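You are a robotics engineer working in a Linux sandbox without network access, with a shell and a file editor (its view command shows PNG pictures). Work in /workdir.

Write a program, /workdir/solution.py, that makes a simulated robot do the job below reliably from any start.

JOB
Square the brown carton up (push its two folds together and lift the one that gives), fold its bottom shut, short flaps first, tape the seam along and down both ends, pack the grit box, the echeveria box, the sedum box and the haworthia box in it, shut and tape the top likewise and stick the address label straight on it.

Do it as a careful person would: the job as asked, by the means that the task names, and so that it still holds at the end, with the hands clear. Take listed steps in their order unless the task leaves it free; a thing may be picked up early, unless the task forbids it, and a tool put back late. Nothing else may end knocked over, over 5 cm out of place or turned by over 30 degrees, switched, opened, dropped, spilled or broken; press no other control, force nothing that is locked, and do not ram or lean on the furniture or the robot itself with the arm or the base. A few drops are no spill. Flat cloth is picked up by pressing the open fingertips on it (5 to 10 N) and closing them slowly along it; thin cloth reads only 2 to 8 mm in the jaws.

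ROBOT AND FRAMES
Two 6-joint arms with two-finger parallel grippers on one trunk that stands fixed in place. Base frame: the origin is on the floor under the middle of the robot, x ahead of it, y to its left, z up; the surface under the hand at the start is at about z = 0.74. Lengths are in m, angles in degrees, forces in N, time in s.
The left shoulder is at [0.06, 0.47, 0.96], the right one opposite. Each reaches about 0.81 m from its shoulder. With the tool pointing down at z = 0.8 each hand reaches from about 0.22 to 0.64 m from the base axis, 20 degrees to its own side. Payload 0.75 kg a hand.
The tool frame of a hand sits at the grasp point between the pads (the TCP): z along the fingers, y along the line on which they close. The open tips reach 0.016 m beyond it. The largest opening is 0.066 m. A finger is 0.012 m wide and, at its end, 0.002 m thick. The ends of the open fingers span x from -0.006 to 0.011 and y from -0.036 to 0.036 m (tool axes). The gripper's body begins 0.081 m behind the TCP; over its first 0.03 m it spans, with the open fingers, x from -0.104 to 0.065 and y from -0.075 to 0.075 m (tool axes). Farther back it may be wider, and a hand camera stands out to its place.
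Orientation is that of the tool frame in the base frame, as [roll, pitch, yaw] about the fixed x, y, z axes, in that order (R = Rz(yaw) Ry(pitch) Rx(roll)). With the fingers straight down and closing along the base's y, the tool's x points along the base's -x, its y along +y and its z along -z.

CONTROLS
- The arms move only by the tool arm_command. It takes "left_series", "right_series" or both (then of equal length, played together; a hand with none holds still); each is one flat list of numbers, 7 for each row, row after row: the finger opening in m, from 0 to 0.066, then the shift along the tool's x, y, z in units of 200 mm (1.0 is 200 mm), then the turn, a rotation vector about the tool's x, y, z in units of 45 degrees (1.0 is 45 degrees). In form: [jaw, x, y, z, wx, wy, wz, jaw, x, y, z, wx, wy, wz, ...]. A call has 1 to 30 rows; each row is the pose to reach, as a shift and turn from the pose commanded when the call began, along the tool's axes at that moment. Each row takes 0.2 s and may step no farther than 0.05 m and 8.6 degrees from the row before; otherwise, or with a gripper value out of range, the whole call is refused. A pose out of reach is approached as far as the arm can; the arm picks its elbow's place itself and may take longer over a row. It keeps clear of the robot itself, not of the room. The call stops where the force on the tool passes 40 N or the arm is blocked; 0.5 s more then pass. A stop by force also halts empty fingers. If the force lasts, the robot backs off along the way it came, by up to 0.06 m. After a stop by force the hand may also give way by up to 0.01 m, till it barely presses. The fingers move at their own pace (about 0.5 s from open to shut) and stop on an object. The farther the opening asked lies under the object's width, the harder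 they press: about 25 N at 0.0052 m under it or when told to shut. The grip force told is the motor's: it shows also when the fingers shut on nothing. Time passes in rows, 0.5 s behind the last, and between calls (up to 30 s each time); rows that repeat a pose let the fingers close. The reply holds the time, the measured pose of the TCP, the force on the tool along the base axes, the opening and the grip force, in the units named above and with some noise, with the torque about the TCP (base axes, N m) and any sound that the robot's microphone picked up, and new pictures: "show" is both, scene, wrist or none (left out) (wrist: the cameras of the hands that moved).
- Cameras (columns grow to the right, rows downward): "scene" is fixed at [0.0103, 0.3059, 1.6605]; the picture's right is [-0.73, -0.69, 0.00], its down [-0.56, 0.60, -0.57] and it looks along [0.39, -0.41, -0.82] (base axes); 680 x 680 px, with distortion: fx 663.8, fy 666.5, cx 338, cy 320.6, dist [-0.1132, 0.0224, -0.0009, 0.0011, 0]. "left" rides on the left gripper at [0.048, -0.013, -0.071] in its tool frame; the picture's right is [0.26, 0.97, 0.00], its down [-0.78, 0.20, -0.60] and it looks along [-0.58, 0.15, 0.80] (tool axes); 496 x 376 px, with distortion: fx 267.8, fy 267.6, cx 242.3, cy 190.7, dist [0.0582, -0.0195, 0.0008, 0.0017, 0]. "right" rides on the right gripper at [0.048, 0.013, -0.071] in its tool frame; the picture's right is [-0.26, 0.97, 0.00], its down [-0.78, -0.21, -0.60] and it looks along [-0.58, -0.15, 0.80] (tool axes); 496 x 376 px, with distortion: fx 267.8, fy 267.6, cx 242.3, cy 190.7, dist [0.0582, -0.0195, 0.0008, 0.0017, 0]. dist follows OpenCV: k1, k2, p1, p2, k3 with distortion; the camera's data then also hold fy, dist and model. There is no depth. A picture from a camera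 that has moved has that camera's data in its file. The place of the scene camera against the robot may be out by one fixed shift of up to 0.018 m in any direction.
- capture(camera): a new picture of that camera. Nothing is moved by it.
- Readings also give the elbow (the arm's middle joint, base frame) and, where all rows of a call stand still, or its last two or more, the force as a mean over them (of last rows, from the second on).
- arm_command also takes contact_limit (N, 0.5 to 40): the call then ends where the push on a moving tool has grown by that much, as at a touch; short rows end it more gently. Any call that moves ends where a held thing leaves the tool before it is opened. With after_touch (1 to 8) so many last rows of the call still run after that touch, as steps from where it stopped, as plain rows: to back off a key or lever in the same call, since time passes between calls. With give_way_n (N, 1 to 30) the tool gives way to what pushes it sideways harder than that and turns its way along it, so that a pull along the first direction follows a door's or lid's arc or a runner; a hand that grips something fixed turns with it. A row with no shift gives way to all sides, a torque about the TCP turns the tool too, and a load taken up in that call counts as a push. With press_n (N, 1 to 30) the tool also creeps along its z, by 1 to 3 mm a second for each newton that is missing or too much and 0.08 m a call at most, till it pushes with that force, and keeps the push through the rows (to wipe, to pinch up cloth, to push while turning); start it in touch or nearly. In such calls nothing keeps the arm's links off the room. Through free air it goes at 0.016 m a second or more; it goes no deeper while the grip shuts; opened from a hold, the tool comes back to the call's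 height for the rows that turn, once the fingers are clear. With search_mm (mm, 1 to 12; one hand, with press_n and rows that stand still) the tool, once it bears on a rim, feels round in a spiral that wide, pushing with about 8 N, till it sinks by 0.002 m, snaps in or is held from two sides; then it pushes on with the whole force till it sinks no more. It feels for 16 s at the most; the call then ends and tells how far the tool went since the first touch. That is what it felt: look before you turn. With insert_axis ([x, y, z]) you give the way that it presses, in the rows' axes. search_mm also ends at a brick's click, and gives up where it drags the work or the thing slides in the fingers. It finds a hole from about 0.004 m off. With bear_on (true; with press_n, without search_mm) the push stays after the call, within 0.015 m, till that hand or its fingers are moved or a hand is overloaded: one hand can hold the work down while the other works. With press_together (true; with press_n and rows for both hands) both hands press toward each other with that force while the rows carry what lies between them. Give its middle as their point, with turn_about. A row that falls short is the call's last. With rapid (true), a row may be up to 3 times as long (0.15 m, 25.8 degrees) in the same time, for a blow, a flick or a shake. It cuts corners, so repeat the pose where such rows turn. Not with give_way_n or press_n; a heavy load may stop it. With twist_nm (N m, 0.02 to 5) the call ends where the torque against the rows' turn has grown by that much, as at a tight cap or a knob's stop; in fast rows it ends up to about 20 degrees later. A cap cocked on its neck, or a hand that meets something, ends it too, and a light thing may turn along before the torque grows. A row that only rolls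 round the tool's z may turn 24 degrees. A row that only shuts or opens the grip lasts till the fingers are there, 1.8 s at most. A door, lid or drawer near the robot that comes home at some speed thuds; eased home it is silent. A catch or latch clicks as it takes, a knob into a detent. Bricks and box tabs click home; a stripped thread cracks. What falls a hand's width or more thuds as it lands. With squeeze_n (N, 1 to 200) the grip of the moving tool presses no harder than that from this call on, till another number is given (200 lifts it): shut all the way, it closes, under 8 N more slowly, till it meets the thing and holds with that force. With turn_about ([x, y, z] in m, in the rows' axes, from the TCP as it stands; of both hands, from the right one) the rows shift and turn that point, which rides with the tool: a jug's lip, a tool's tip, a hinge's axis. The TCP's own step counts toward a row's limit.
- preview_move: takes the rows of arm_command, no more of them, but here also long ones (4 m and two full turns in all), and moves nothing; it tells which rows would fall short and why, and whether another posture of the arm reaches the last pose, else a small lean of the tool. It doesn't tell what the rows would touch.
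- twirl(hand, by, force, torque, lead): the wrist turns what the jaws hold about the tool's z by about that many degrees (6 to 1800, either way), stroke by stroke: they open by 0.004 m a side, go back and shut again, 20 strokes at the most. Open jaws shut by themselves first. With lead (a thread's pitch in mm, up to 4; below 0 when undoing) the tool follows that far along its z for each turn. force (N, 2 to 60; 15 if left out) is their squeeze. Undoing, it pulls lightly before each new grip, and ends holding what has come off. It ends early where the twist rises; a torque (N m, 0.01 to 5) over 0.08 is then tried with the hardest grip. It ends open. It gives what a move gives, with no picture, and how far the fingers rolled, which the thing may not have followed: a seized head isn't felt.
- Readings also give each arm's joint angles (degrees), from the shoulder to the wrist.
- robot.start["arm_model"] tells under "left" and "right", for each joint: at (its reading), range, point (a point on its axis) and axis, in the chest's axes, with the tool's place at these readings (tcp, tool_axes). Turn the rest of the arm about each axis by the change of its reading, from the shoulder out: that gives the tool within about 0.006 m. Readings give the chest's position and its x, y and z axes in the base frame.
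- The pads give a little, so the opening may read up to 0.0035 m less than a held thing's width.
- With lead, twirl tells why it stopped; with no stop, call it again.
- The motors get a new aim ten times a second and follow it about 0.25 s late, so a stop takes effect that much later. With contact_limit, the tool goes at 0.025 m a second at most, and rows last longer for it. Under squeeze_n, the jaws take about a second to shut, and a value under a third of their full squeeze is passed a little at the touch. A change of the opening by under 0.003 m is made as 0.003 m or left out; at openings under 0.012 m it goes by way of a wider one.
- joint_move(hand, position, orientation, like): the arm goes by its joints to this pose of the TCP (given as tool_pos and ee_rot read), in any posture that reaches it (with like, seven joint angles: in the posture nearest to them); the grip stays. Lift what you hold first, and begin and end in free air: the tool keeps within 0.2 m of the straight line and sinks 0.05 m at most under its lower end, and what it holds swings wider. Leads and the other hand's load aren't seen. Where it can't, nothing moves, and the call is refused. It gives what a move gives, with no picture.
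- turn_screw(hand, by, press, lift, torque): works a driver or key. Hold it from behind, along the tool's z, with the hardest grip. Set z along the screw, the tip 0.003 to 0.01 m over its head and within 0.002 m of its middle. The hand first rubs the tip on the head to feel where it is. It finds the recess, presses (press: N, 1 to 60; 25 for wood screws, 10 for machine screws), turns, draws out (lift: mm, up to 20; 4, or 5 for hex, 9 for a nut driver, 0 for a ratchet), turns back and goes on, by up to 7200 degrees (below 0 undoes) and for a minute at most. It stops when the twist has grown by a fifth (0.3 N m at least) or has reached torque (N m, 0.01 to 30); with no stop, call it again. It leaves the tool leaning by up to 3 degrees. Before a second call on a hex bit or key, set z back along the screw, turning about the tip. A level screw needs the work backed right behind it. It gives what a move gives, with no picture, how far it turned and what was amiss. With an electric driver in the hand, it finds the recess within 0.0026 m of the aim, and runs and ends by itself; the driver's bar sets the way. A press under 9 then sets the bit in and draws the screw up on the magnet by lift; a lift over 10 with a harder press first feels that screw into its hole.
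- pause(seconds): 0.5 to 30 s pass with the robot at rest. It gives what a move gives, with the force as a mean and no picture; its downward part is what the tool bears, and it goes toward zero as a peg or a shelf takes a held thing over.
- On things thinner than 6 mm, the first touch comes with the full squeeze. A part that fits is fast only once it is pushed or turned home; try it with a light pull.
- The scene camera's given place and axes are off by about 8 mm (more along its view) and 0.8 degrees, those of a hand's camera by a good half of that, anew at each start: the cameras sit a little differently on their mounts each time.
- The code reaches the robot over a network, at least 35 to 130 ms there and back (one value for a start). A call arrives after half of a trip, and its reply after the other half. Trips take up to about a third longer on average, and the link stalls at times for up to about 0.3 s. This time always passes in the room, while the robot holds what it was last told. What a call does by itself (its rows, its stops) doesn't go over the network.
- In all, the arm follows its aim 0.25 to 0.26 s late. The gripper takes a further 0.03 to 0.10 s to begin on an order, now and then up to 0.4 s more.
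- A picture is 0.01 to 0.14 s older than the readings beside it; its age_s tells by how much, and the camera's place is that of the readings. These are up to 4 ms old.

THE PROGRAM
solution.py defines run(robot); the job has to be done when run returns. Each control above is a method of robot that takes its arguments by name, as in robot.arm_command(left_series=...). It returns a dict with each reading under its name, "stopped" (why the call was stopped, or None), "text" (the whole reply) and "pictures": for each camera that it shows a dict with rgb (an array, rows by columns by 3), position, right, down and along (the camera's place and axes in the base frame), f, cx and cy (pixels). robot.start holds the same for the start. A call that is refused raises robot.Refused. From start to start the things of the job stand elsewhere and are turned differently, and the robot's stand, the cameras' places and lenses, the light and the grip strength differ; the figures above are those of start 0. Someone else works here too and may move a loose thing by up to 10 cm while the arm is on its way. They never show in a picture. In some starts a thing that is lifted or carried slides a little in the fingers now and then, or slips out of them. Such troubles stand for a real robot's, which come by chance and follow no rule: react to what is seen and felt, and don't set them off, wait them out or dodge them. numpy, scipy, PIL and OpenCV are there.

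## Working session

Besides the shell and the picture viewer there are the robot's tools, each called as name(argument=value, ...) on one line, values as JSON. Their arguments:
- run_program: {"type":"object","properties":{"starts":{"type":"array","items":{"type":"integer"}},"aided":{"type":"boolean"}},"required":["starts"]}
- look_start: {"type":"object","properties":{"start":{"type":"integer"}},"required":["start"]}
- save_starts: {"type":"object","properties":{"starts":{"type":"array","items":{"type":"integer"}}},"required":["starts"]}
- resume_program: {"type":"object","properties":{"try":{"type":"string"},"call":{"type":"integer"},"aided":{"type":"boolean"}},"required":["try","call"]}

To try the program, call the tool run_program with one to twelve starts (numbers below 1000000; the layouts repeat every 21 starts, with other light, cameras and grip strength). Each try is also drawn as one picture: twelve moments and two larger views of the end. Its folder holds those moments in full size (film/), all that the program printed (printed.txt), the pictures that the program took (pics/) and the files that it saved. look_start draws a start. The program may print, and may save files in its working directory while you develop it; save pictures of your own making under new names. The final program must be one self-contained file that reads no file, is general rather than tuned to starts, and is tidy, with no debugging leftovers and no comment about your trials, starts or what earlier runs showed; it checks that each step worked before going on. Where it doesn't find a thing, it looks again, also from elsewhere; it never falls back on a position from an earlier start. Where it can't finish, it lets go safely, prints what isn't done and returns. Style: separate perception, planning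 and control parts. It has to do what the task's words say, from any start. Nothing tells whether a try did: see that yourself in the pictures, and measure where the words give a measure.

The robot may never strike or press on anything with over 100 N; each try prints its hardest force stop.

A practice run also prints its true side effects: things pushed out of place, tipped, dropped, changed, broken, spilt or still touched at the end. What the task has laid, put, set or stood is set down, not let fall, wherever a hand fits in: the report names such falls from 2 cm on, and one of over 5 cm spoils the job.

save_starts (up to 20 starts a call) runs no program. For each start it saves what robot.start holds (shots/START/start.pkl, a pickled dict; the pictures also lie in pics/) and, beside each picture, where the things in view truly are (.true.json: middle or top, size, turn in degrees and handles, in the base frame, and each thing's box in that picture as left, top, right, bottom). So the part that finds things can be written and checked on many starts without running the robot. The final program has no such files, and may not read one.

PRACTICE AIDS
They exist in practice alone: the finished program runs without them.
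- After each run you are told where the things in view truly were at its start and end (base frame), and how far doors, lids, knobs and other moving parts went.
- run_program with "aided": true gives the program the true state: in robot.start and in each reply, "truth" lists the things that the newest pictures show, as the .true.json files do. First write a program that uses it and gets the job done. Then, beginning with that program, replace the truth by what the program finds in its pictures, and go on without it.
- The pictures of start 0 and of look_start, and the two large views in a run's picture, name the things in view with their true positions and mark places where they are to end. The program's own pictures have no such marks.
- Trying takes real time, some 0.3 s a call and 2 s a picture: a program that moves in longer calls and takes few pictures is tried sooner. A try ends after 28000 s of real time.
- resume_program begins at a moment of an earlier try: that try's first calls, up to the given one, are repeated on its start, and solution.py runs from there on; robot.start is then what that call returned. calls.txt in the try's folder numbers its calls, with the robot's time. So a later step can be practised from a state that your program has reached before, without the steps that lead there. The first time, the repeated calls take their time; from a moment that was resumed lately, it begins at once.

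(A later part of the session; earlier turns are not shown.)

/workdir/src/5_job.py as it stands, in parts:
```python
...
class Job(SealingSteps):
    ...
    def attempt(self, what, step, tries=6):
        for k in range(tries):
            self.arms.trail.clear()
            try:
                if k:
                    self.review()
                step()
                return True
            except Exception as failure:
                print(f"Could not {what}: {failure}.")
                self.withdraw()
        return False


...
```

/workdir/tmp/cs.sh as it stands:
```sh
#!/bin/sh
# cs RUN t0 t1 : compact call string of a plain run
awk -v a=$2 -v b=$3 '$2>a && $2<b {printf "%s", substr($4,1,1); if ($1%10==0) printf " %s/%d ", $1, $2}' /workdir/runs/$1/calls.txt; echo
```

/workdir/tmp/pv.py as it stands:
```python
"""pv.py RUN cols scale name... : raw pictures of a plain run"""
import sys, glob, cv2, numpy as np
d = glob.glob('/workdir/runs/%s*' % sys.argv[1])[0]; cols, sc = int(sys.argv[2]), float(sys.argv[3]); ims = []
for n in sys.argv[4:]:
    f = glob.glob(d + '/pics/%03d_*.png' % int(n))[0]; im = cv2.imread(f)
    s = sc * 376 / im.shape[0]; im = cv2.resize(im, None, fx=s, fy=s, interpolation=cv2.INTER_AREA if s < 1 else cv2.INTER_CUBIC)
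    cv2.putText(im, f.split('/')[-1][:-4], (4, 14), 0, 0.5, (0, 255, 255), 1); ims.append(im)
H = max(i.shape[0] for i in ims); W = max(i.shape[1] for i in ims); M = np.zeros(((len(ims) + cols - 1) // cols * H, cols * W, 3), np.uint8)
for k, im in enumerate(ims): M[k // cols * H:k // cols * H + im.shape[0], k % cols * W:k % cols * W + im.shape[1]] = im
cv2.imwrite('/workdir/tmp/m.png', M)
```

View /workdir/tmp/m.png

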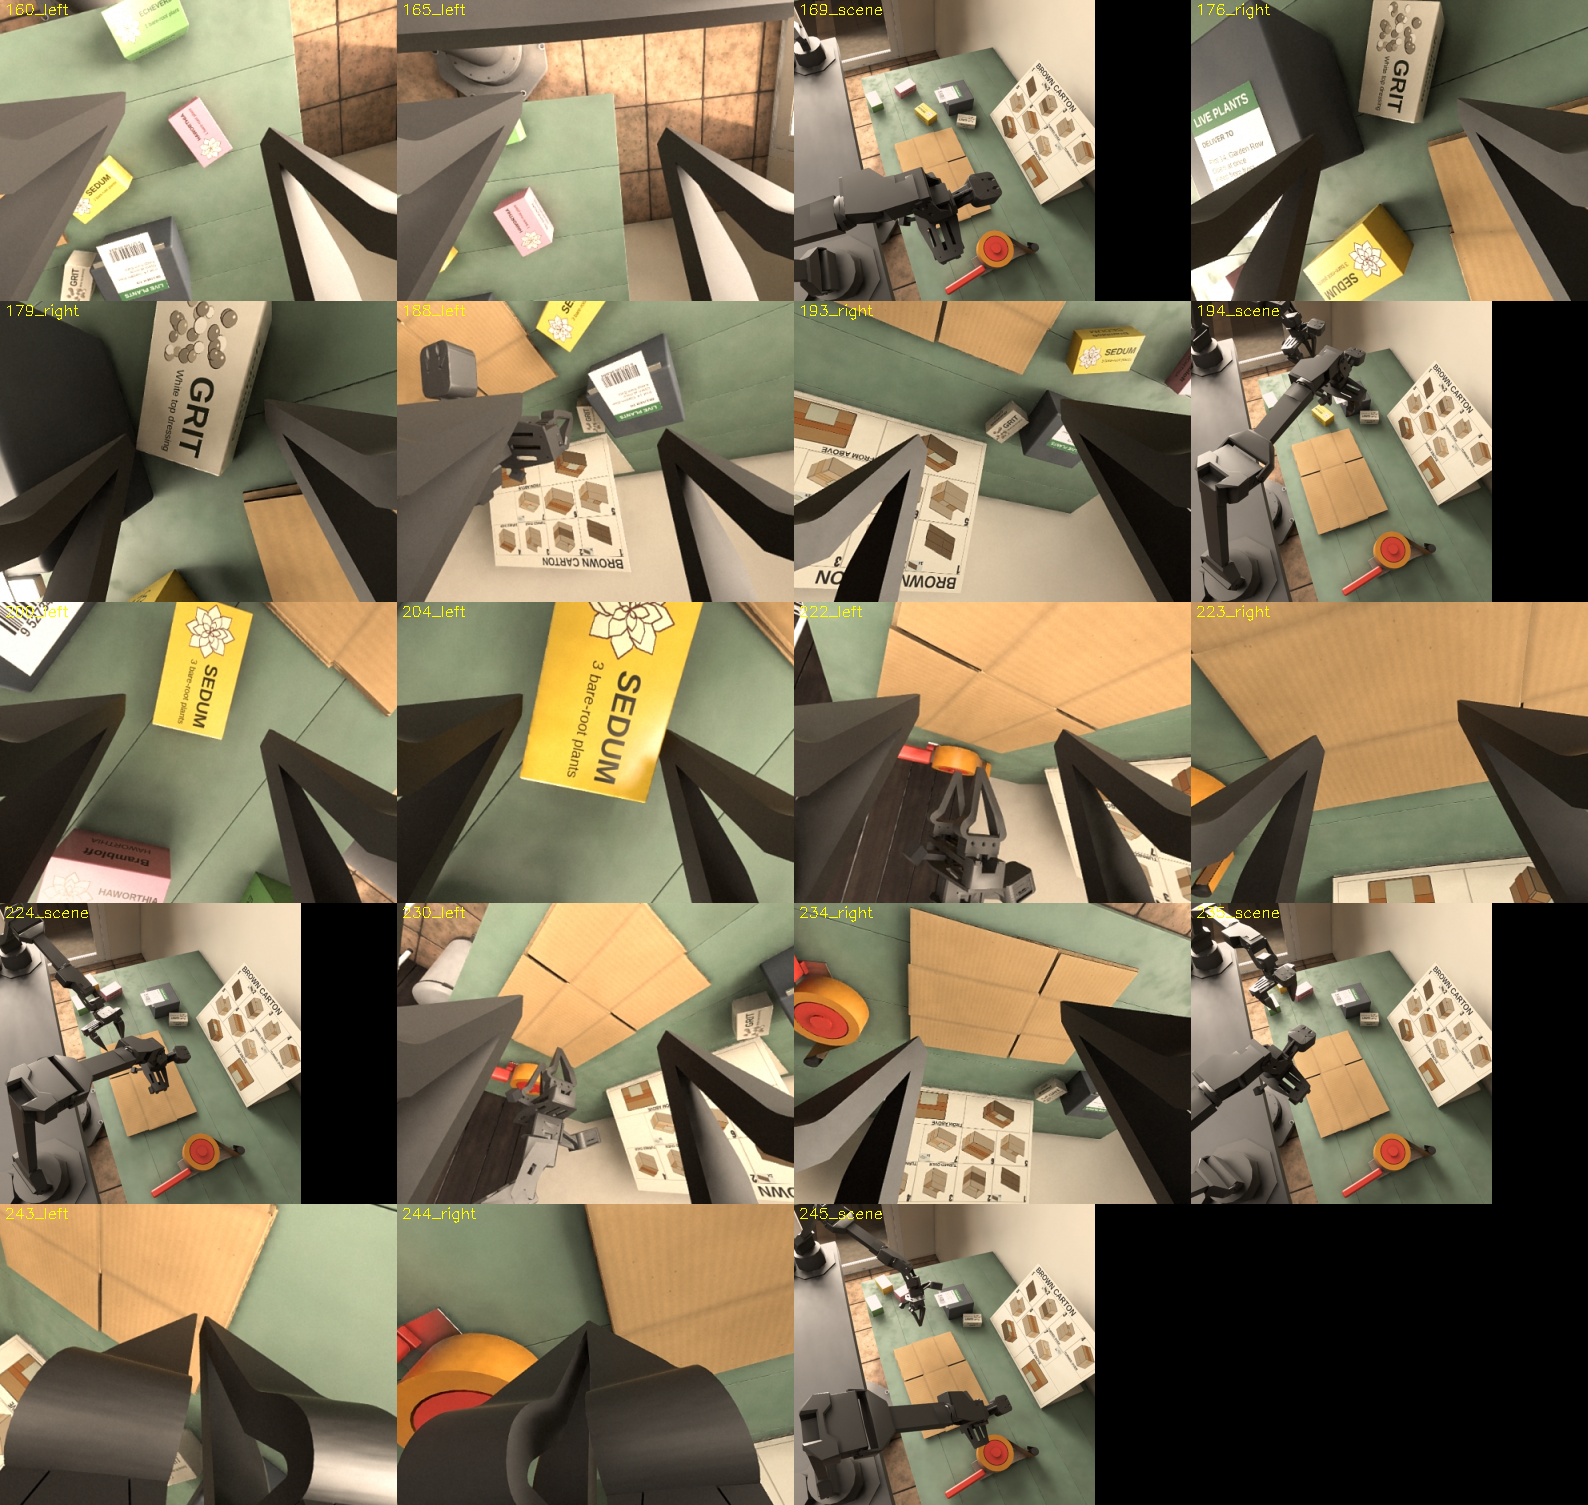

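```bash
cd /workdir && tmp/cs.sh 085_start96 380 640; ls runs/085_start96/pics | grep png | sort -n | awk -F_ '$1>330 && $1<470' | sed 's/.png//; s/_left/l/; s/_right/r/; s/_scene/s/' | tr '\n' ' '; grep -n "gun_lift\|def gun_grip\|def gripped_gun\|def gun_goal" -A9 src/3b_plans.py | sed -n 1,75p
```

```text
aaa 310/389 jjjapaaajj 320/422 jpcajjpccj 330/431 jjajjjpcca 340/443 aaaaajjjpc 350/460 ajjjpccaja 360/472 jjjpcccaap 370/494 aajpcajjjp 380/510 ccajjjjpcc 390/520 caaaaaaajj 400/542 aaaaaajjjj 410/562 aaajjpccca 420/573 jjjjpcaaaa 430/593 apccaaaaaa 440/618 aaaaa
350l 355r 356s 365r 366s 377l 384r 385s 393l 394r 395s 404l 410r 411s 418l 419r 420s 447r 448s 449l 456r 463l 464s 297:def gun_grip(gun):
298-    return Goal(gun.at(*GUN_GRIP), aim(gun.yaw, 48, 180), 0.045)
299-
300-
301:def gripped_gun():
302-    """The gun in the tool's axes, as that grip should leave it."""
303-    R = aim(0, 53, 180).T
304-    return Block(-R @ GUN_GRIP, R, GUN)
305-
306-
307:def gun_lift(grip):
308-    """The way from a grip on the lying gun up over it.
309-    The grip is turned a little where the wrist could not take it."""
310-    def posture(turn, rise=0.0):
311-        q = inverse("right", grip.p + rise * UP, rz(turn) @ grip.R)
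312-        if q is None:
313-            raise Failure("the tape gun is out of reach")
314-        return q
315-
316-    turn = max((0, 3, -3, 6, -6), key=lambda turn: min(joint_margin(posture(turn)), 8,
--
322:def gun_goal(held, rim, x, z, pitch, push=(0, 0)):
323-    """The goal that puts the held gun's roller at x and z from the rim's middle. A positive
324-    pitch leans the handle to the left end. The gun rocks in the fingers as on a spring."""
325-    axes = rim.R @ ry(-pitch) @ frame(vec(0, -1, 0), vec(1, 0, 0))
326-    push = rim.way(push[0], 0, push[1])
327-    torque = -(np.cross(GUN_CENTRE - GUN_GRIP, GUN_WEIGHT * axes[2])
328-               + np.cross(ROLLER - GUN_GRIP, push @ axes))
329-    rocked = held.R @ rz(GUN_GIVE * torque[2])
330-    R = axes @ rocked.T
331-    return Goal(rim.at(x, 0, z) - R @ (held.at(*GUN_GRIP) + rocked @ (ROLLER - GUN_GRIP)), R, 0.0, push)
```

```bash
cd /workdir && cat src/4_control.py
```

```text
# ----------------------------------------------------------------------------
# Control
# ----------------------------------------------------------------------------

STIFFNESS = np.radians(vec(80, 215, 215, 55, 105, 26))
FRICTION_LAG = vec(0.2, 0.52, 0.35, 0.12, 0.11, 0.2)
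SAG = vec(0, 0.17, 0.13, 0.7, 0.45, 0.9)
ROW_TIME = 0.2


def joint_torques(hand, q, force, point):
    axes, points = joint_axes(hand, q)
    return (axes * np.cross(point - points, force)).sum(1)


def gravity_torques(hand, q):
    _, R, elbow, wrist = forward(hand, q)
    links = ((7.8, 0.3 * SHOULDER[hand] + 0.7 * elbow, 2), (7.2, 0.4 * elbow + 0.6 * wrist, 4),
             (7.8, wrist + R @ vec(-0.012, 0, 0.085), 6))
    return sum(joint_torques(hand, q, -weight * UP, centre) * (np.arange(6) < joints)
               for weight, centre, joints in links)


@dataclass
class Load:
    """What a hand holds, in the tool's axes."""
    weight: float = 0.0
    centre: np.ndarray = field(default_factory=lambda: np.zeros(3))
    point: np.ndarray = field(default_factory=lambda: vec(0, 0, TIP))      # where it pushes
    outline: np.ndarray = field(default_factory=lambda: np.zeros((0, 3)))


@dataclass
class ArmState:
    goal: Goal          # where the tool truly is to be
    q: np.ndarray       # the true joint angles for that
    sent: Goal          # the pose that the robot was last told
    drift: np.ndarray   # which way each joint last moved, from -1 to 1


class Arms:
    """Moves the arms to true poses, making up for offsets, sag, friction and softness."""

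    def __init__(self, robot, calibration):
        self.robot, self.calibration = robot, calibration
        self.reading = dict(robot.start)
        self.load = {hand: Load() for hand in HANDS}
        self.settled = True
        self.heard = ""
        self.trail = []         # the goals that each hand has had since it was last in free air
        self.state = {}
        for hand in HANDS:
            self.state[hand] = ArmState(None, None, self.read_pose(hand, OPEN), np.zeros(6))
            self.rest_here(hand)

    def call(self, name, **arguments):
        reply = getattr(self.robot, name)(**arguments)
        self.reading.update(reply)
        self.heard += reply.get("heard") or ""
        self.settled = name in ("pause", "capture")
        return reply

    def read_joints(self, hand):
        return np.delete(np.array(self.reading[hand + "_joint angles"], float), 2)

    def read_pose(self, hand, jaw=None):
        R = Rotation.from_euler("xyz", self.reading[hand + "_ee_rot"], degrees=True).as_matrix()
        return Goal(np.array(self.reading[hand + "_tool_pos"], float), R, jaw)

    def joints(self, hand):
        return self.read_joints(hand) + self.calibration.offsets(hand)

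    def pose(self, hand):
        """Where the tool truly is."""
        return Goal(*forward(hand, self.joints(hand))[:2], self.state[hand].sent.jaw)

    def goal(self, hand):
        return self.state[hand].goal

    def opening(self, hand):
        return self.reading[hand + "_grip_width"]

    def force(self, hand):
        return np.array(self.reading[hand + "_force"], float)

    def rest_here(self, hand):
        self.state[hand].goal, self.state[hand].q = self.pose(hand), self.joints(hand)

    def view(self, name):
        """A new picture, placed by the calibration and with the arms marked in it."""
        if not self.settled:
            self.pause(0.5)
        picture = self.call("capture", camera=name)["pictures"][name]
        view = View(name, picture, None if name == "scene" else self.read_joints(name))
        self.calibration.place(view)
        hide_robot(view, {h: self.joints(h) for h in HANDS}, {h: self.opening(h) for h in HANDS})
        return view

    def pause(self, seconds):
        self.call("pause", seconds=seconds)

    def order(self, hand, q, goal, drift):
        """The joint angles to ask for, so that the joints come to q."""
        tcp, R = forward(hand, q)[:2]
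        load = self.load[hand]
        torque = (joint_torques(hand, q, goal.push, tcp + R @ load.point)
                  + joint_axes(hand, q)[0] @ goal.twist
                  + joint_torques(hand, q, load.weight * UP, tcp + R @ load.centre))
        return (q - self.calibration.offsets(hand) - SAG * gravity_torques(hand, q)
                + FRICTION_LAG * drift + torque / STIFFNESS)

    def swing(self, hand, q):
        """Go to these joint angles through free air; False if the arm has not come to them."""
        state = self.state[hand]
        drift = np.clip(state.drift + (q - state.q) / FRICTION_LAG, -1, 1)
        goal = Goal(*forward(hand, q)[:2], state.sent.jaw)
        asked = self.order(hand, q, goal, drift)
        p, R = forward(hand, asked)[:2]
        try:
            reply = self.call("joint_move", hand=hand, position=p.tolist(),
                              orientation=Rotation.from_matrix(R).as_euler("xyz", True).tolist(),
                              like=np.insert(asked, 2, 0).tolist())
        except self.robot.Refused:
            return False
        self.state[hand] = ArmState(goal, q, Goal(p, R, goal.jaw), drift)
        if reply["stopped"]:
            self.halted(hand)
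            raise Failure(f"the {hand} arm was stopped on its way: {reply['stopped']}")
        if np.abs(self.joints(hand) - q).max() > 8:
            self.rest_here(hand)
            return False
        return True

    def halted(self, hand):
        self.state[hand].sent = self.read_pose(hand, self.state[hand].sent.jaw)
        self.rest_here(hand)

    def spheres(self, hand, q=None):
        return body_spheres(hand, self.state[hand].q if q is None else q, self.opening(hand),
                            self.load[hand].outline)

    def travel(self, hand, q, blocks):
        """Go to these joint angles, round the blocks and the other arm:
        in ever shorter swings, and where the robot refuses these, in a glide."""
        room = Room(blocks, self.spheres(OTHER[hand]))
        for stride in (0.6, 0.4, 0.25, 0.15):
            start = self.state[hand].q
            legs = find_way(start, q, lambda q: room.gap(*self.spheres(hand, q)))
            if legs is None:
                break
            if all(self.swing(hand, stop) for a, b in zip([start] + legs, legs)
                   for stop in stops_between(a, b, stride)):
                self.end_trail(hand)
                return
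        if self.state[hand].q[4] * q[4] < 0:
            raise Failure(f"the {hand} arm finds no free way")
        self.glide(hand, Goal(*forward(hand, q)[:2], self.goal(hand).jaw), blocks)

    def glide(self, hand, goal, blocks):
        """Go smoothly to a goal, round the blocks and the other arm, with the wrist bent one way."""
        room, start = Room(blocks, self.spheres(OTHER[hand])), self.state[hand].q
        end = inverse(hand, drawn_in(hand, goal).p, goal.R, start[4] < 0)

        def gap(q):
            bend = q[4] * np.sign(start[4])
            return min(room.gap(*self.spheres(hand, q)), bend / 500)

        legs = None if end is None else find_way(start, end, gap, 0.035)
        if legs is None:
            raise Failure(f"the {hand} arm finds no free way")
        self.move(**{hand: joint_way(hand, [start] + legs, goal.jaw)})
        self.end_trail(hand)

    def end_trail(self, hand):
        self.trail = [{h: goal for h, goal in row.items() if h != hand}
                      for row in self.trail if set(row) != {hand}]

    def leave_by(self, hand, shift):
        """Have the hand back out by this shift, and not the way it came."""
        self.end_trail(hand)
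        self.trail.append({hand: self.goal(hand).shifted(shift)})

    def retrace(self):
        """Lead the hands back the way they came, as far as they can follow it.
        A stop leaves their last orders unknown, so there they are given a pose outright."""
        trail = self.trail[::-1]
        for hands, rows in itertools.groupby(trail, key=tuple):
            ways = zip(*(row.values() for row in rows))
            with suppress(Failure):
                self.move(**dict(zip(hands, map(list, ways))), speed=0.1)
        self.trail = []
        for hand in set().union(*trail):
            self.swing(hand, self.state[hand].q)

    def move(self, speed=0.15, spin=35, hold=1, options=None, **ways):
        """Lead the hands through their goals, together."""
        ways = {hand: way if isinstance(way, list) else [way] for hand, way in ways.items()}
        goals = {hand: [self.goal(hand)] for hand in ways}
        for k in range(max(map(len, ways.values()))):
            legs = {hand: (goals[hand][-1], way[min(k, len(way) - 1)])
                    for hand, way in ways.items()}
            count = max(steps_between(a, b, speed * ROW_TIME, spin * ROW_TIME)
                        for a, b in legs.values())
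            for hand, (a, b) in legs.items():
                goals[hand] += between(a, b if b.jaw is not None else replace(b, jaw=a.jaw), count)
        states = {hand: self.states_for(hand, way[1:] + way[-1:] * hold)
                  for hand, way in goals.items()}
        rows = self.rows_for(states)
        size = math.ceil(len(rows) / math.ceil(len(rows) / 30))
        for k in range(0, len(rows), size):
            self.play(rows[k:k + size], options or {})

    def states_for(self, hand, goals):
        states = [self.state[hand]]
        for goal in goals:
            last, goal = states[-1], drawn_in(hand, goal)
            q = inverse_near(hand, goal.p, goal.R, last.q)
            if joint_margin(q) < -4:
                raise Failure(f"the {hand} arm cannot reach {np.round(goal.p, 3)}")
            drift = np.clip(last.drift + (q - last.q) / FRICTION_LAG, -1, 1)
            asked = np.clip(self.order(hand, q, goal, drift), JOINT_LOW + 1, JOINT_HIGH - 1)
            states.append(ArmState(goal, q, Goal(*forward(hand, asked)[:2], goal.jaw), drift))
        return states

    @staticmethod
    def rows_for(states):
        """One state of each moving arm a row; steps that are too long are divided."""
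        rows = []
        for k in range(1, len(next(iter(states.values())))):
            count = max(steps_between(s[k - 1].sent, s[k].sent, 0.047, 8.2)
                        for s in states.values())
            parts = {hand: between(s[k - 1].sent, s[k].sent, count) for hand, s in states.items()}
            rows += [{hand: replace(states[hand][k], sent=parts[hand][i]) for hand in states}
                     for i in range(count)]
        return rows

    def play(self, rows, options):
        arguments = dict(options)
        for hand in rows[0]:
            start = self.state[hand].sent
            arguments[hand + "_series"] = [
                float(value) for sent in (row[hand].sent for row in rows)
                for value in (sent.jaw, *((sent.p - start.p) @ start.R / 0.2),
                              *(turn_of(start.R.T @ sent.R) / 45))]
        try:
            reply = self.call("arm_command", **arguments)
        except self.robot.Refused as refusal:
            raise Failure(f"a move was refused: {refusal}") from refusal
        stop = reply["stopped"] or next((key for key in reply if "out of reach" in key), None)
        goals = [{hand: state.goal for hand, state in row.items()} for row in [self.state] + rows]
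        goals[0] = {hand: goals[0][hand] for hand in rows[0]}
        self.state.update(rows[-1])
        if stop:
            misses = [sum(norm(goal.p - self.pose(hand).p) for hand, goal in row.items()) for row in goals]
            self.trail += goals[:1 + np.argmin(misses)]
            for hand in rows[0]:
                self.halted(hand)
                if "left the tool" in stop and hand + " hand" in stop:
                    self.load[hand] = Load()
                    self.leave_by(hand, 0.03 * UP - 0.04 * self.goal(hand).R[:, 2])
            raise Failure(f"a move was stopped: {stop}")
        self.trail += goals[:-1]

    def perform(self, legs):
        for leg in legs:
            self.move(**leg)

    def give(self, hand, direction):
        """How far the fingertips yield for each newton along a direction."""
        state = self.state[hand]
        levers = joint_torques(hand, state.q, direction, state.goal.tip)
        return math.radians(levers @ (levers / STIFFNESS))

    def lag(self, hand):
        """How far the point that pushes is behind its goal."""
        goal, pose = self.goal(hand), self.pose(hand)
        return goal.p - pose.p + (goal.R - pose.R) @ self.load[hand].point

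    def lead(self, most, speed=0.05, **ways):
        """Go from goal to goal, pushing harder or less hard, by up to `most`, as the lag shows."""
        extra = dict.fromkeys(ways, 0.0)
        for goals in zip(*ways.values()):
            pushing = {hand: unit(goal.push) for hand, goal in zip(ways, goals) if goal.push.any()}
            self.move(speed, hold=0, **{
                hand: replace(goal, push=goal.push + extra[hand] * pushing.get(hand, 0))
                for hand, goal in zip(ways, goals)})
            for hand, along in pushing.items():
                more = 0.7 * (self.lag(hand) @ along) / self.give(hand, along)
                extra[hand] = np.clip(extra[hand] + np.clip(more, -2, 3), -3, most)

    def lower(self, hand, goal, steps=4):
        """Sink to the goal in short steps, but not on past a touch."""
        for step in between(self.goal(hand), goal, steps):
            if self.force(hand)[2] < 12 and self.lag(hand)[2] > -0.012:
                self.move(**{hand: step}, speed=0.02)

    def grip(self, hand, jaw, squeeze=200, rows=3):
        self.move(**{hand: replace(self.goal(hand), jaw=jaw)}, hold=rows,
                  options={"squeeze_n": squeeze})
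        return self.opening(hand)
```

```bash
cd /workdir && tmp/cs.sh 085_start96 570 800; ls runs/085_start96/pics | grep png | sort -n | awk -F_ '$1>440 && $1<620' | sed 's/.png//; s/_left/l/; s/_right/r/; s/_scene/s/' | tr '\n' ' '; ./py tmp/pv.py 085_start96 3 1.1 $(ls runs/085_start96/pics | grep png | sort -n | awk -F_ '$1>455 {print $1}' | head -12| tr '\n' ' ')
```

```text
jpccca 420/573 jjjjpcaaaa 430/593 apccaaaaaa 440/618 aaaaaaaaaa 450/656 aaaajjjjjj 460/675 jjajjjpcaj 470/688 pccjjpccjj 480/696 jjjpcjjpcj 490/706 pcjjjjpcjp 500/715 cjjpcjjpcj 510/724 jpcjjpcjpc 520/733 jjjjjpcjpc 530/742 jjpcjjpcjj 540/752 pcjjpcjpcj 550/761 jjjpcjpcjj 560/770 pcjjpcjjjp 570/779 cjpccjjpcc 580/787 jjjjjpcjjp 590/798 c
447r 448s 449l 456r 463l 464s 500l 504r 505s 509r 510s 517r 521r 524r 530l 533l 537l 541s 545r 549r 552r 559l 562l 566l 570s 574r 578r 581r 587l 590l 594l 598s 603l 606r 607s 611r 612s 619r 
```

View /workdir/tmp/m.png

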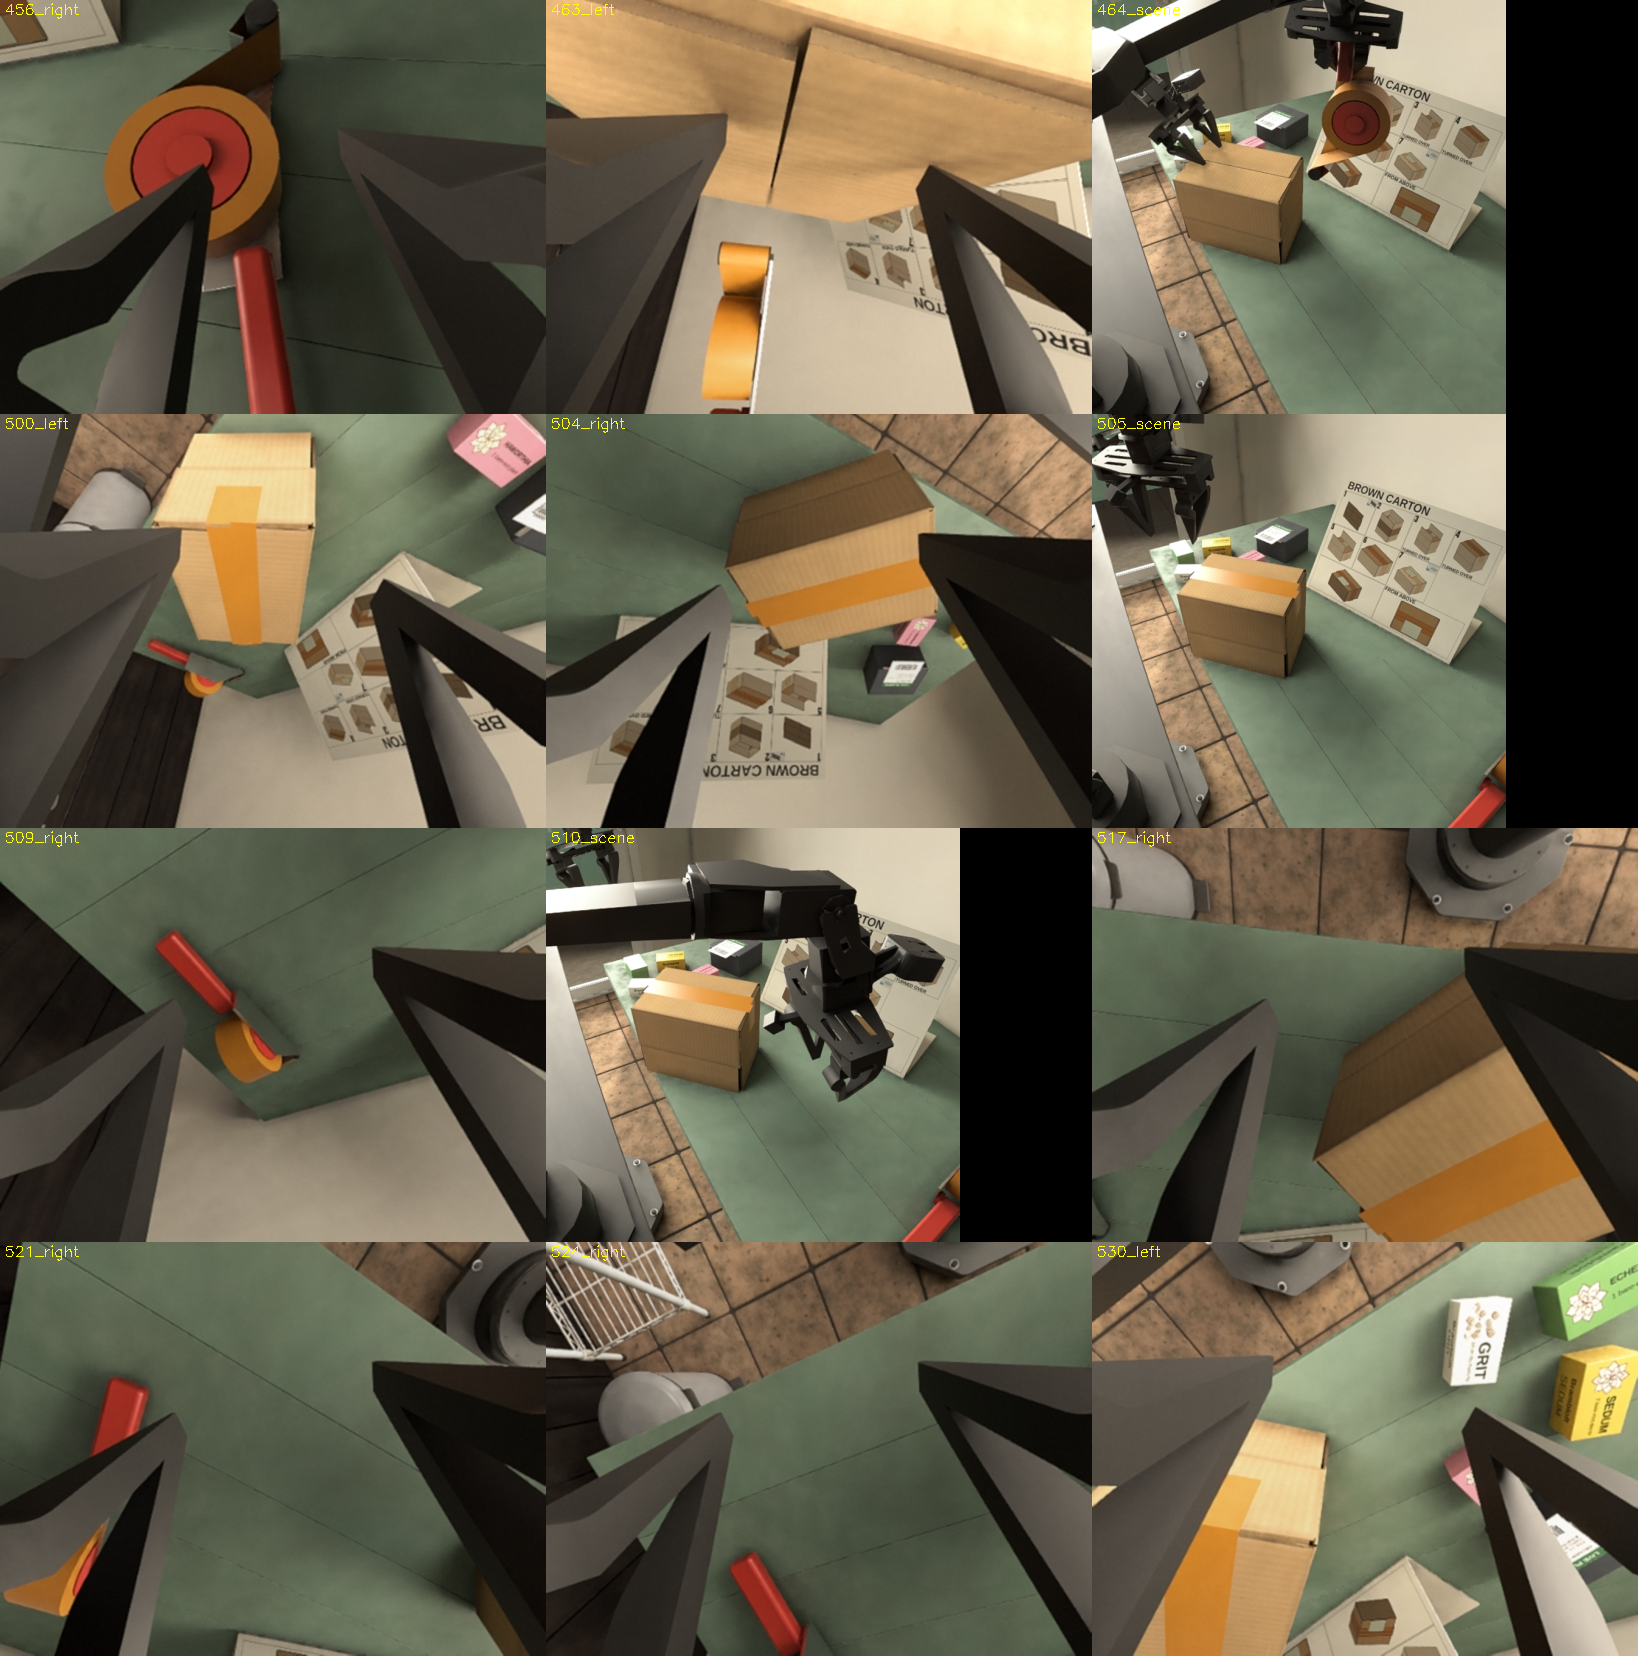

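```bash
cd /workdir && sed -n 428,458p runs/085_start96/calls.txt | tr '\n' ';'; echo; sed -n 297,375p src/3b_plans.py; grep -l "left the tool\|left the hand" runs/*/printed.txt | while read f; do echo "$f: $(grep -h 'left the tool\|left the hand' $f | sed -E 's/a move was stopped: stopped in//; s/: the held.*//; s/Could not //' | tr '\n' ';' | cut -c1-170)"; done | sed 's/runs\///; s/\/printed.txt//'
```

```text
428 584.3 s arm_command;429 588.1 s arm_command;430 593.2 s arm_command;431 598.2 s arm_command;432 599.3 s pause;433 599.3 s capture;434 599.4 s capture;435 604.0 s arm_command;436 606.2 s arm_command;437 607.2 s arm_command;438 612.6 s arm_command;439 617.8 s arm_command;440 618.7 s arm_command;441 620.9 s arm_command;442 625.3 s arm_command;443 631.5 s arm_command;444 637.7 s arm_command;445 638.9 s arm_command;446 641.6 s arm_command;447 645.2 s arm_command;448 650.0 s arm_command;449 651.8 s arm_command;450 656.4 s arm_command;451 661.1 s arm_command;452 665.2 s arm_command;453 667.8 s arm_command;454 669.3 s arm_command;455 670.1 s joint_move;456 671.2 s joint_move;457 672.3 s joint_move;458 673.3 s joint_move;
def gun_grip(gun):
    return Goal(gun.at(*GUN_GRIP), aim(gun.yaw, 48, 180), 0.045)


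def gripped_gun():
    """The gun in the tool's axes, as that grip should leave it."""
    R = aim(0, 53, 180).T
    return Block(-R @ GUN_GRIP, R, GUN)


def gun_lift(grip):
    """The way from a grip on the lying gun up over it.
    The grip is turned a little where the wrist could not take it."""
    def posture(turn, rise=0.0):
        q = inverse("right", grip.p + rise * UP, rz(turn) @ grip.R)
        if q is None:
            raise Failure("the tape gun is out of reach")
        return q

    turn = max((0, 3, -3, 6, -6), key=lambda turn: min(joint_margin(posture(turn)), 8,
                                                       posture(turn, 0.015)[4]))
    low, raised = posture(turn), posture(turn, 0.015)
    return joint_way("right", [low, raised, raised - 10 * SHOULDER_LIFT], grip.jaw)


def gun_goal(held, rim, x, z, pitch, push=(0, 0)):
    """The goal that puts the held gun's roller at x and z from the rim's middle. A positive
    pitch leans the handle to the left end. The gun rocks in the fingers as on a spring."""
    axes = rim.R @ ry(-pitch) @ frame(vec(0, -1, 0), vec(1, 0, 0))
    push = rim.way(push[0], 0, push[1])
    torque = -(np.cross(GUN_CENTRE - GUN_GRIP, GUN_WEIGHT * axes[2])
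               + np.cross(ROLLER - GUN_GRIP, push @ axes))
    rocked = held.R @ rz(GUN_GIVE * torque[2])
    R = axes @ rocked.T
    return Goal(rim.at(x, 0, z) - R @ (held.at(*GUN_GRIP) + rocked @ (ROLLER - GUN_GRIP)), R, 0.0, push)


def gun_way(held, rim, *stations):
    """Goals through stations of (x, z, pitch, push along x, push along z)."""
    stations = np.array([station + (0,) * (5 - len(station)) for station in stations], float)
    rows = [stations[0]]
    for a, b in zip(stations, stations[1:]):
        rows += list(np.linspace(a, b, 2 + int(abs(b[2] - a[2]) / 7))[1:])
    return [gun_goal(held, rim, *row[:3], row[3:]) for row in rows]


WALL, TOP = 0.1255, 0.0155
TAPING = {
    "bring": [(0.16, 0.05, 0), (0.19, 0.02, -8), (0.16, -0.05, -45)],
    "start": [(WALL, -0.05, -45), (WALL, -0.047, -45, -6)],
    "climb": [(WALL, -0.04, -45, -6, 1), (WALL, 0, -40, -6, 1), (WALL, 0.033, -24, -4, 1),
              (0.098, 0.038, -10), (0.093, 0.034, 10), (0.093, TOP, 15), (0.091, TOP, 15, 0, -6)],
    "first half": [(0.091, TOP, 15, 0, -6), (0.083, TOP, 15, -1.5, -6), (0.02, TOP, 5, -1.5, -6)],
    "second half": [(0.02, TOP, 5, -1.5, -6), (-0.095, TOP, 45, -1.5, -6), (-0.14, TOP, 55, -1.5, -4),
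                    (-0.141, -0.01, 58), (-WALL, -0.017, 58), (-WALL, -0.021, 58, 6)],
    "descend": [(-WALL, -0.017, 58, 7), (-WALL, -0.052, 58, 8, -1), (-WALL, -0.052, 58, 8)],
    "cut": [(-WALL, -0.052, 58, 6), (-WALL, -0.052, 40, 4), (-WALL - 0.003, -0.05, 30, 4)],
    "cut deeper": [(-WALL - 0.003, -0.05, 30, 4), (-WALL - 0.008, -0.052, 18, 5)],
    "leave": [(-0.16, -0.04, 30), (-0.165, 0.05, 30), (-0.15, 0.11, 30), (-0.05, 0.09, 10)]}


def taping_ways(rim):
    return dict(right=gun_way(gripped_gun(), rim, *sum(TAPING.values(), [])))


def shifting_way(hand, pose, place, room):
    """The shut fingers on an end wall, sliding the carton to its place against the other hand."""
    def way(twist, lean, roll):
        def at(pose, away=0.0):
            carton = standing_at(pose, vec(LENGTH, WIDTH, HEIGHT))
            return touch_goal(carton.at(END[hand] * (LENGTH / 2 + CARD + away), 0, 0.005),
                              carton.way(END[hand], 0, 0),
                              aim(carton.yaw + 90 + 90 * END[hand] + twist, lean, roll), 0 if away else 6)

        return [at(pose, 0.03).shifted(0.05 * UP), at(pose, 0.012), at(pose), at(place),
                at(place, 0.012), at(place, 0.03).shifted(0.05 * UP)]

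    return max((way(*how) for how in itertools.product((0, -30, 30), (55, 45), (0, 180))),
               key=lambda way: merit(hand, way, room))
075_start4: 428 shut and tape the bottom:  row 11 (right hand);434 While backing out, the tape gun has left the hand.;
076_start4: 871 shut and tape the top:  row 8 (right hand);877 While backing out, the tape gun has left the hand.;
079_start50: pack the haworthia box:  row 5 (left hand);
079_start52: shut and tape the bottom:  row 6 (right hand);While backing out, the tape gun has left the hand.;
081_start48: square the carton up:  row 5 (left hand);pack the haworthia box:  row 6 (right hand);
081_start75: shut and tape the bottom:  row 15 (right hand);While backing out, the tape gun has left the hand.;pack the grit box:  row 6 (left hand);pack the sedum box:  row 5 (right 
082_start44: 755 pack the grit box:  row 6 (right hand);797 pack the grit box:  row 6 (right hand);
083_start57: pack the grit box:  row 5 (left hand);
083_start61: shut and tape the bottom:  row 21 (right hand);While backing out, the tape gun has left the hand.;pack the grit box:  row 6 (left hand);
083_start62: pack the grit box:  row 6 (left hand);
083_start80: pack the haworthia box: the left arm was stopped on its way: stopped (left hand);
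084_start72: pack the grit box:  row 6 (left hand);
085_start107: pack the grit box: the right arm was stopped on its way: stopped (right hand);pack the haworthia box: the left arm was stopped on its way: stopped (left hand);
085_start74: square the carton up:  row 7 (left hand);shut and tape the top:  row 11 (right hand);While backing out, the tape gun has left the hand.;
085_start76: shut and tape the bottom:  row 9 (right hand);While backing out, the tape gun has left the hand.;pack the grit box:  row 6 (left hand);
085_start96: shut and tape the bottom:  row 8 (right hand);While backing out, the tape gun has left the hand.;
```

```bash
cd /workdir && for r in 085_start73 085_start74 085_start76 085_start96 083_start61 081_start75 079_start52; do echo $r; awk '{k=substr($4,1,1); d=$2-t; t=$2; if (k=="a") {s=s sprintf("%.1f ", d); n++} else if (k=="j") { if (n>=8) print "  ", $1, s; s=""; n=0} else if (k=="c") s=s "c "}' runs/$r/calls.txt | grep "c c [0-9]" | awk 'NF>20 || /^ *[0-9]+ c / {print}' | cut -c1-200; done; cat runs/083_start61/printed.txt | head -3; ls dev tmp/*.py | tr '\n' ' '
```

```text
085_start73
   368 c 2.7 2.0 3.7 5.1 5.0 c c 4.6 2.2 1.0 5.4 5.1 2.0 4.4 6.4 6.2 1.1 2.6 3.6 4.8 1.7 5.4 6.5 6.4 3.0 0.9 1.0 1.0 0.9 2.4 2.4 1.4 
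   404 c c c 2.3 1.2 3.7 4.5 4.1 2.6 1.4 2.6 2.0 
   440 c c c 2.0 1.0 1.0 1.0 0.9 1.0 1.0 0.9 2.8 1.3 
   740 c 2.7 1.9 3.8 6.6 6.4 c c 4.6 2.2 1.0 5.4 5.1 2.2 4.7 6.4 6.1 1.3 2.8 3.6 4.7 1.8 5.8 6.4 6.4 3.0 0.9 1.0 1.0 0.9 2.4 2.4 1.5 
085_start74
   429 c 2.5 2.1 3.8 5.3 5.0 c c 4.7 2.2 1.0 5.4 5.2 1.0 2.2 4.4 6.5 6.2 1.2 2.8 3.6 4.8 2.1 4.4 5.0 4.7 2.8 1.0 1.1 1.0 1.0 1.6 2.3 1.4 
   465 c c c 2.5 1.2 3.6 4.8 4.2 2.6 1.4 2.6 2.0 
   501 c c c 2.0 1.0 1.0 1.0 1.0 1.0 1.0 1.0 2.8 1.4 
   794 c 2.5 2.1 3.8 4.5 4.2 c c 4.5 2.2 1.0 5.4 5.4 1.0 2.0 4.7 6.4 6.4 1.2 2.7 3.8 4.8 1.8 4.8 4.3 3.5 1.6 
085_start76
   428 c 2.5 1.9 3.8 4.2 4.2 c c 4.4 2.2 5.4 5.3 1.2 1.9 4.4 6.4 6.3 1.2 2.5 3.6 4.8 1.8 4.6 5.0 5.0 2.4 0.9 1.0 0.9 1.0 1.5 2.4 1.3 
   464 c c c 2.3 1.2 3.5 4.4 4.2 2.6 1.3 2.6 1.9 
   500 c c c 2.1 0.9 1.0 0.9 1.0 0.9 1.0 1.0 2.8 1.3 
085_start96
   284 c c c 2.2 1.3 2.8 4.4 3.1 2.5 3.0 1.8 
   455 c 2.5 1.9 3.8 5.1 5.0 c c 4.6 2.2 1.0 5.4 5.2 0.9 2.2 4.4 6.2 6.2 1.2 2.7 3.6 4.8 1.8 4.6 4.7 4.1 2.6 1.5 
083_start61
   382 c 2.7 2.0 3.8 4.9 4.8 c c 4.5 2.2 1.0 5.4 5.2 2.2 4.5 6.4 6.2 1.0 2.8 3.6 4.9 1.8 4.6 4.9 4.9 1.6 
   437 c c c 2.3 1.2 3.8 4.5 4.2 2.6 1.4 2.7 2.1 
   476 c c c 2.0 1.0 1.2 1.0 1.0 1.2 1.0 1.1 2.9 1.4 
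   857 c 3.1 2.0 4.4 5.9 5.8 c c 4.5 2.2 1.0 5.4 5.2 2.2 4.7 6.4 6.2 1.0 2.8 3.7 4.8 1.8 5.5 4.7 4.4 3.0 1.0 1.0 1.0 1.0 2.1 2.4 1.4 
081_start75
   586 c 2.7 2.0 3.8 5.0 4.6 c c 4.4 2.3 1.0 5.5 5.2 1.2 2.3 4.4 6.5 6.2 1.1 2.8 3.6 4.9 1.8 4.7 4.5 4.4 2.9 1.0 1.0 1.1 1.0 1.7 2.2 1.4 
   621 c c c 2.1 1.3 3.6 4.6 4.2 2.8 1.4 2.7 2.0 
   658 c c c 2.1 1.1 1.1 1.2 1.0 1.0 1.1 1.0 2.9 1.4 
   1111 c 3.2 2.0 4.5 6.3 6.0 c c 4.6 2.2 5.3 5.0 1.0 2.3 4.4 6.3 6.3 1.0 2.9 3.6 4.9 1.8 5.3 6.2 6.1 2.8 1.0 1.1 1.0 1.0 1.7 2.2 1.4 
079_start52
   366 c 2.7 1.9 3.8 5.1 4.8 c c 4.6 2.1 1.0 5.4 5.1 1.0 2.1 4.4 6.4 6.1 1.2 2.8 3.5 4.8 1.8 4.6 6.3 6.0 1.7 1.6 
   422 c c c 2.1 1.1 3.6 4.6 4.1 2.6 1.4 2.5 2.2 
   459 c c c 1.9 0.9 1.0 1.0 0.9 1.0 0.9 1.0 2.8 1.4 
   758 c 3.2 2.0 4.4 6.4 6.1 c c 4.3 2.2 0.9 5.5 5.4 0.9 2.0 4.6 6.3 6.2 1.1 2.6 3.6 4.7 1.8 4.6 6.4 6.2 2.9 1.0 0.9 1.0 0.9 2.4 2.4 1.3 
Could not shut and tape the bottom: a move was stopped: stopped in row 21 (right hand): the held thing left the tool; the commanded pose is now the measured one.
While backing out, the tape gun has left the hand.
Could not pack the grit box: a move was stopped: stopped in row 6 (left hand): the held thing left the tool; the commanded pose is now the measured one.
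tmp/a.py tmp/b.py tmp/board.py tmp/c.py tmp/c1.py tmp/c2.py tmp/c3.py tmp/c4.py tmp/c5.py tmp/cal1.py tmp/cal2.py tmp/design.py tmp/dry_more_keep.py tmp/e.py tmp/e_fold.py tmp/e_old073.py tmp/e_res.py tmp/ev.py tmp/g1.py tmp/g2.py tmp/g3.py tmp/g4.py tmp/g5.py tmp/g9.py tmp/gl.py tmp/ho.py tmp/ho2.py tmp/k.py tmp/k1.py tmp/k2.py tmp/l1.py tmp/lab.py tmp/mem.py tmp/mv.py tmp/ops.py tmp/ov.py tmp/pk.py tmp/poses.py tmp/pv.py tmp/ro.py tmp/s1.py tmp/s2.py tmp/s3.py tmp/sc.py tmp/sl.py tmp/sp.py tmp/sp2.py tmp/sq.py tmp/stress.py tmp/sub.py tmp/sweep.py tmp/sweep2.py tmp/sweep3.py tmp/sweep4.py tmp/sweep5.py tmp/t.py tmp/t1.py tmp/te.py tmp/tp.py tmp/unfold.py tmp/unused.py tmp/us.py tmp/v.py tmp/v2.py tmp/w68.py tmp/w68b.py tmp/w68c.py tmp/z.py  dev: __pycache__ ba.py base0.py build.py cam.py chk.py collect.py crop.py data.py dry.py dry_more.py fitmodel.py harness.py hdr.py kin.py lay.py lib.py mont.py mot.py old_ops.py ops.py plan_view.py st.py sub.py vw.py 
```

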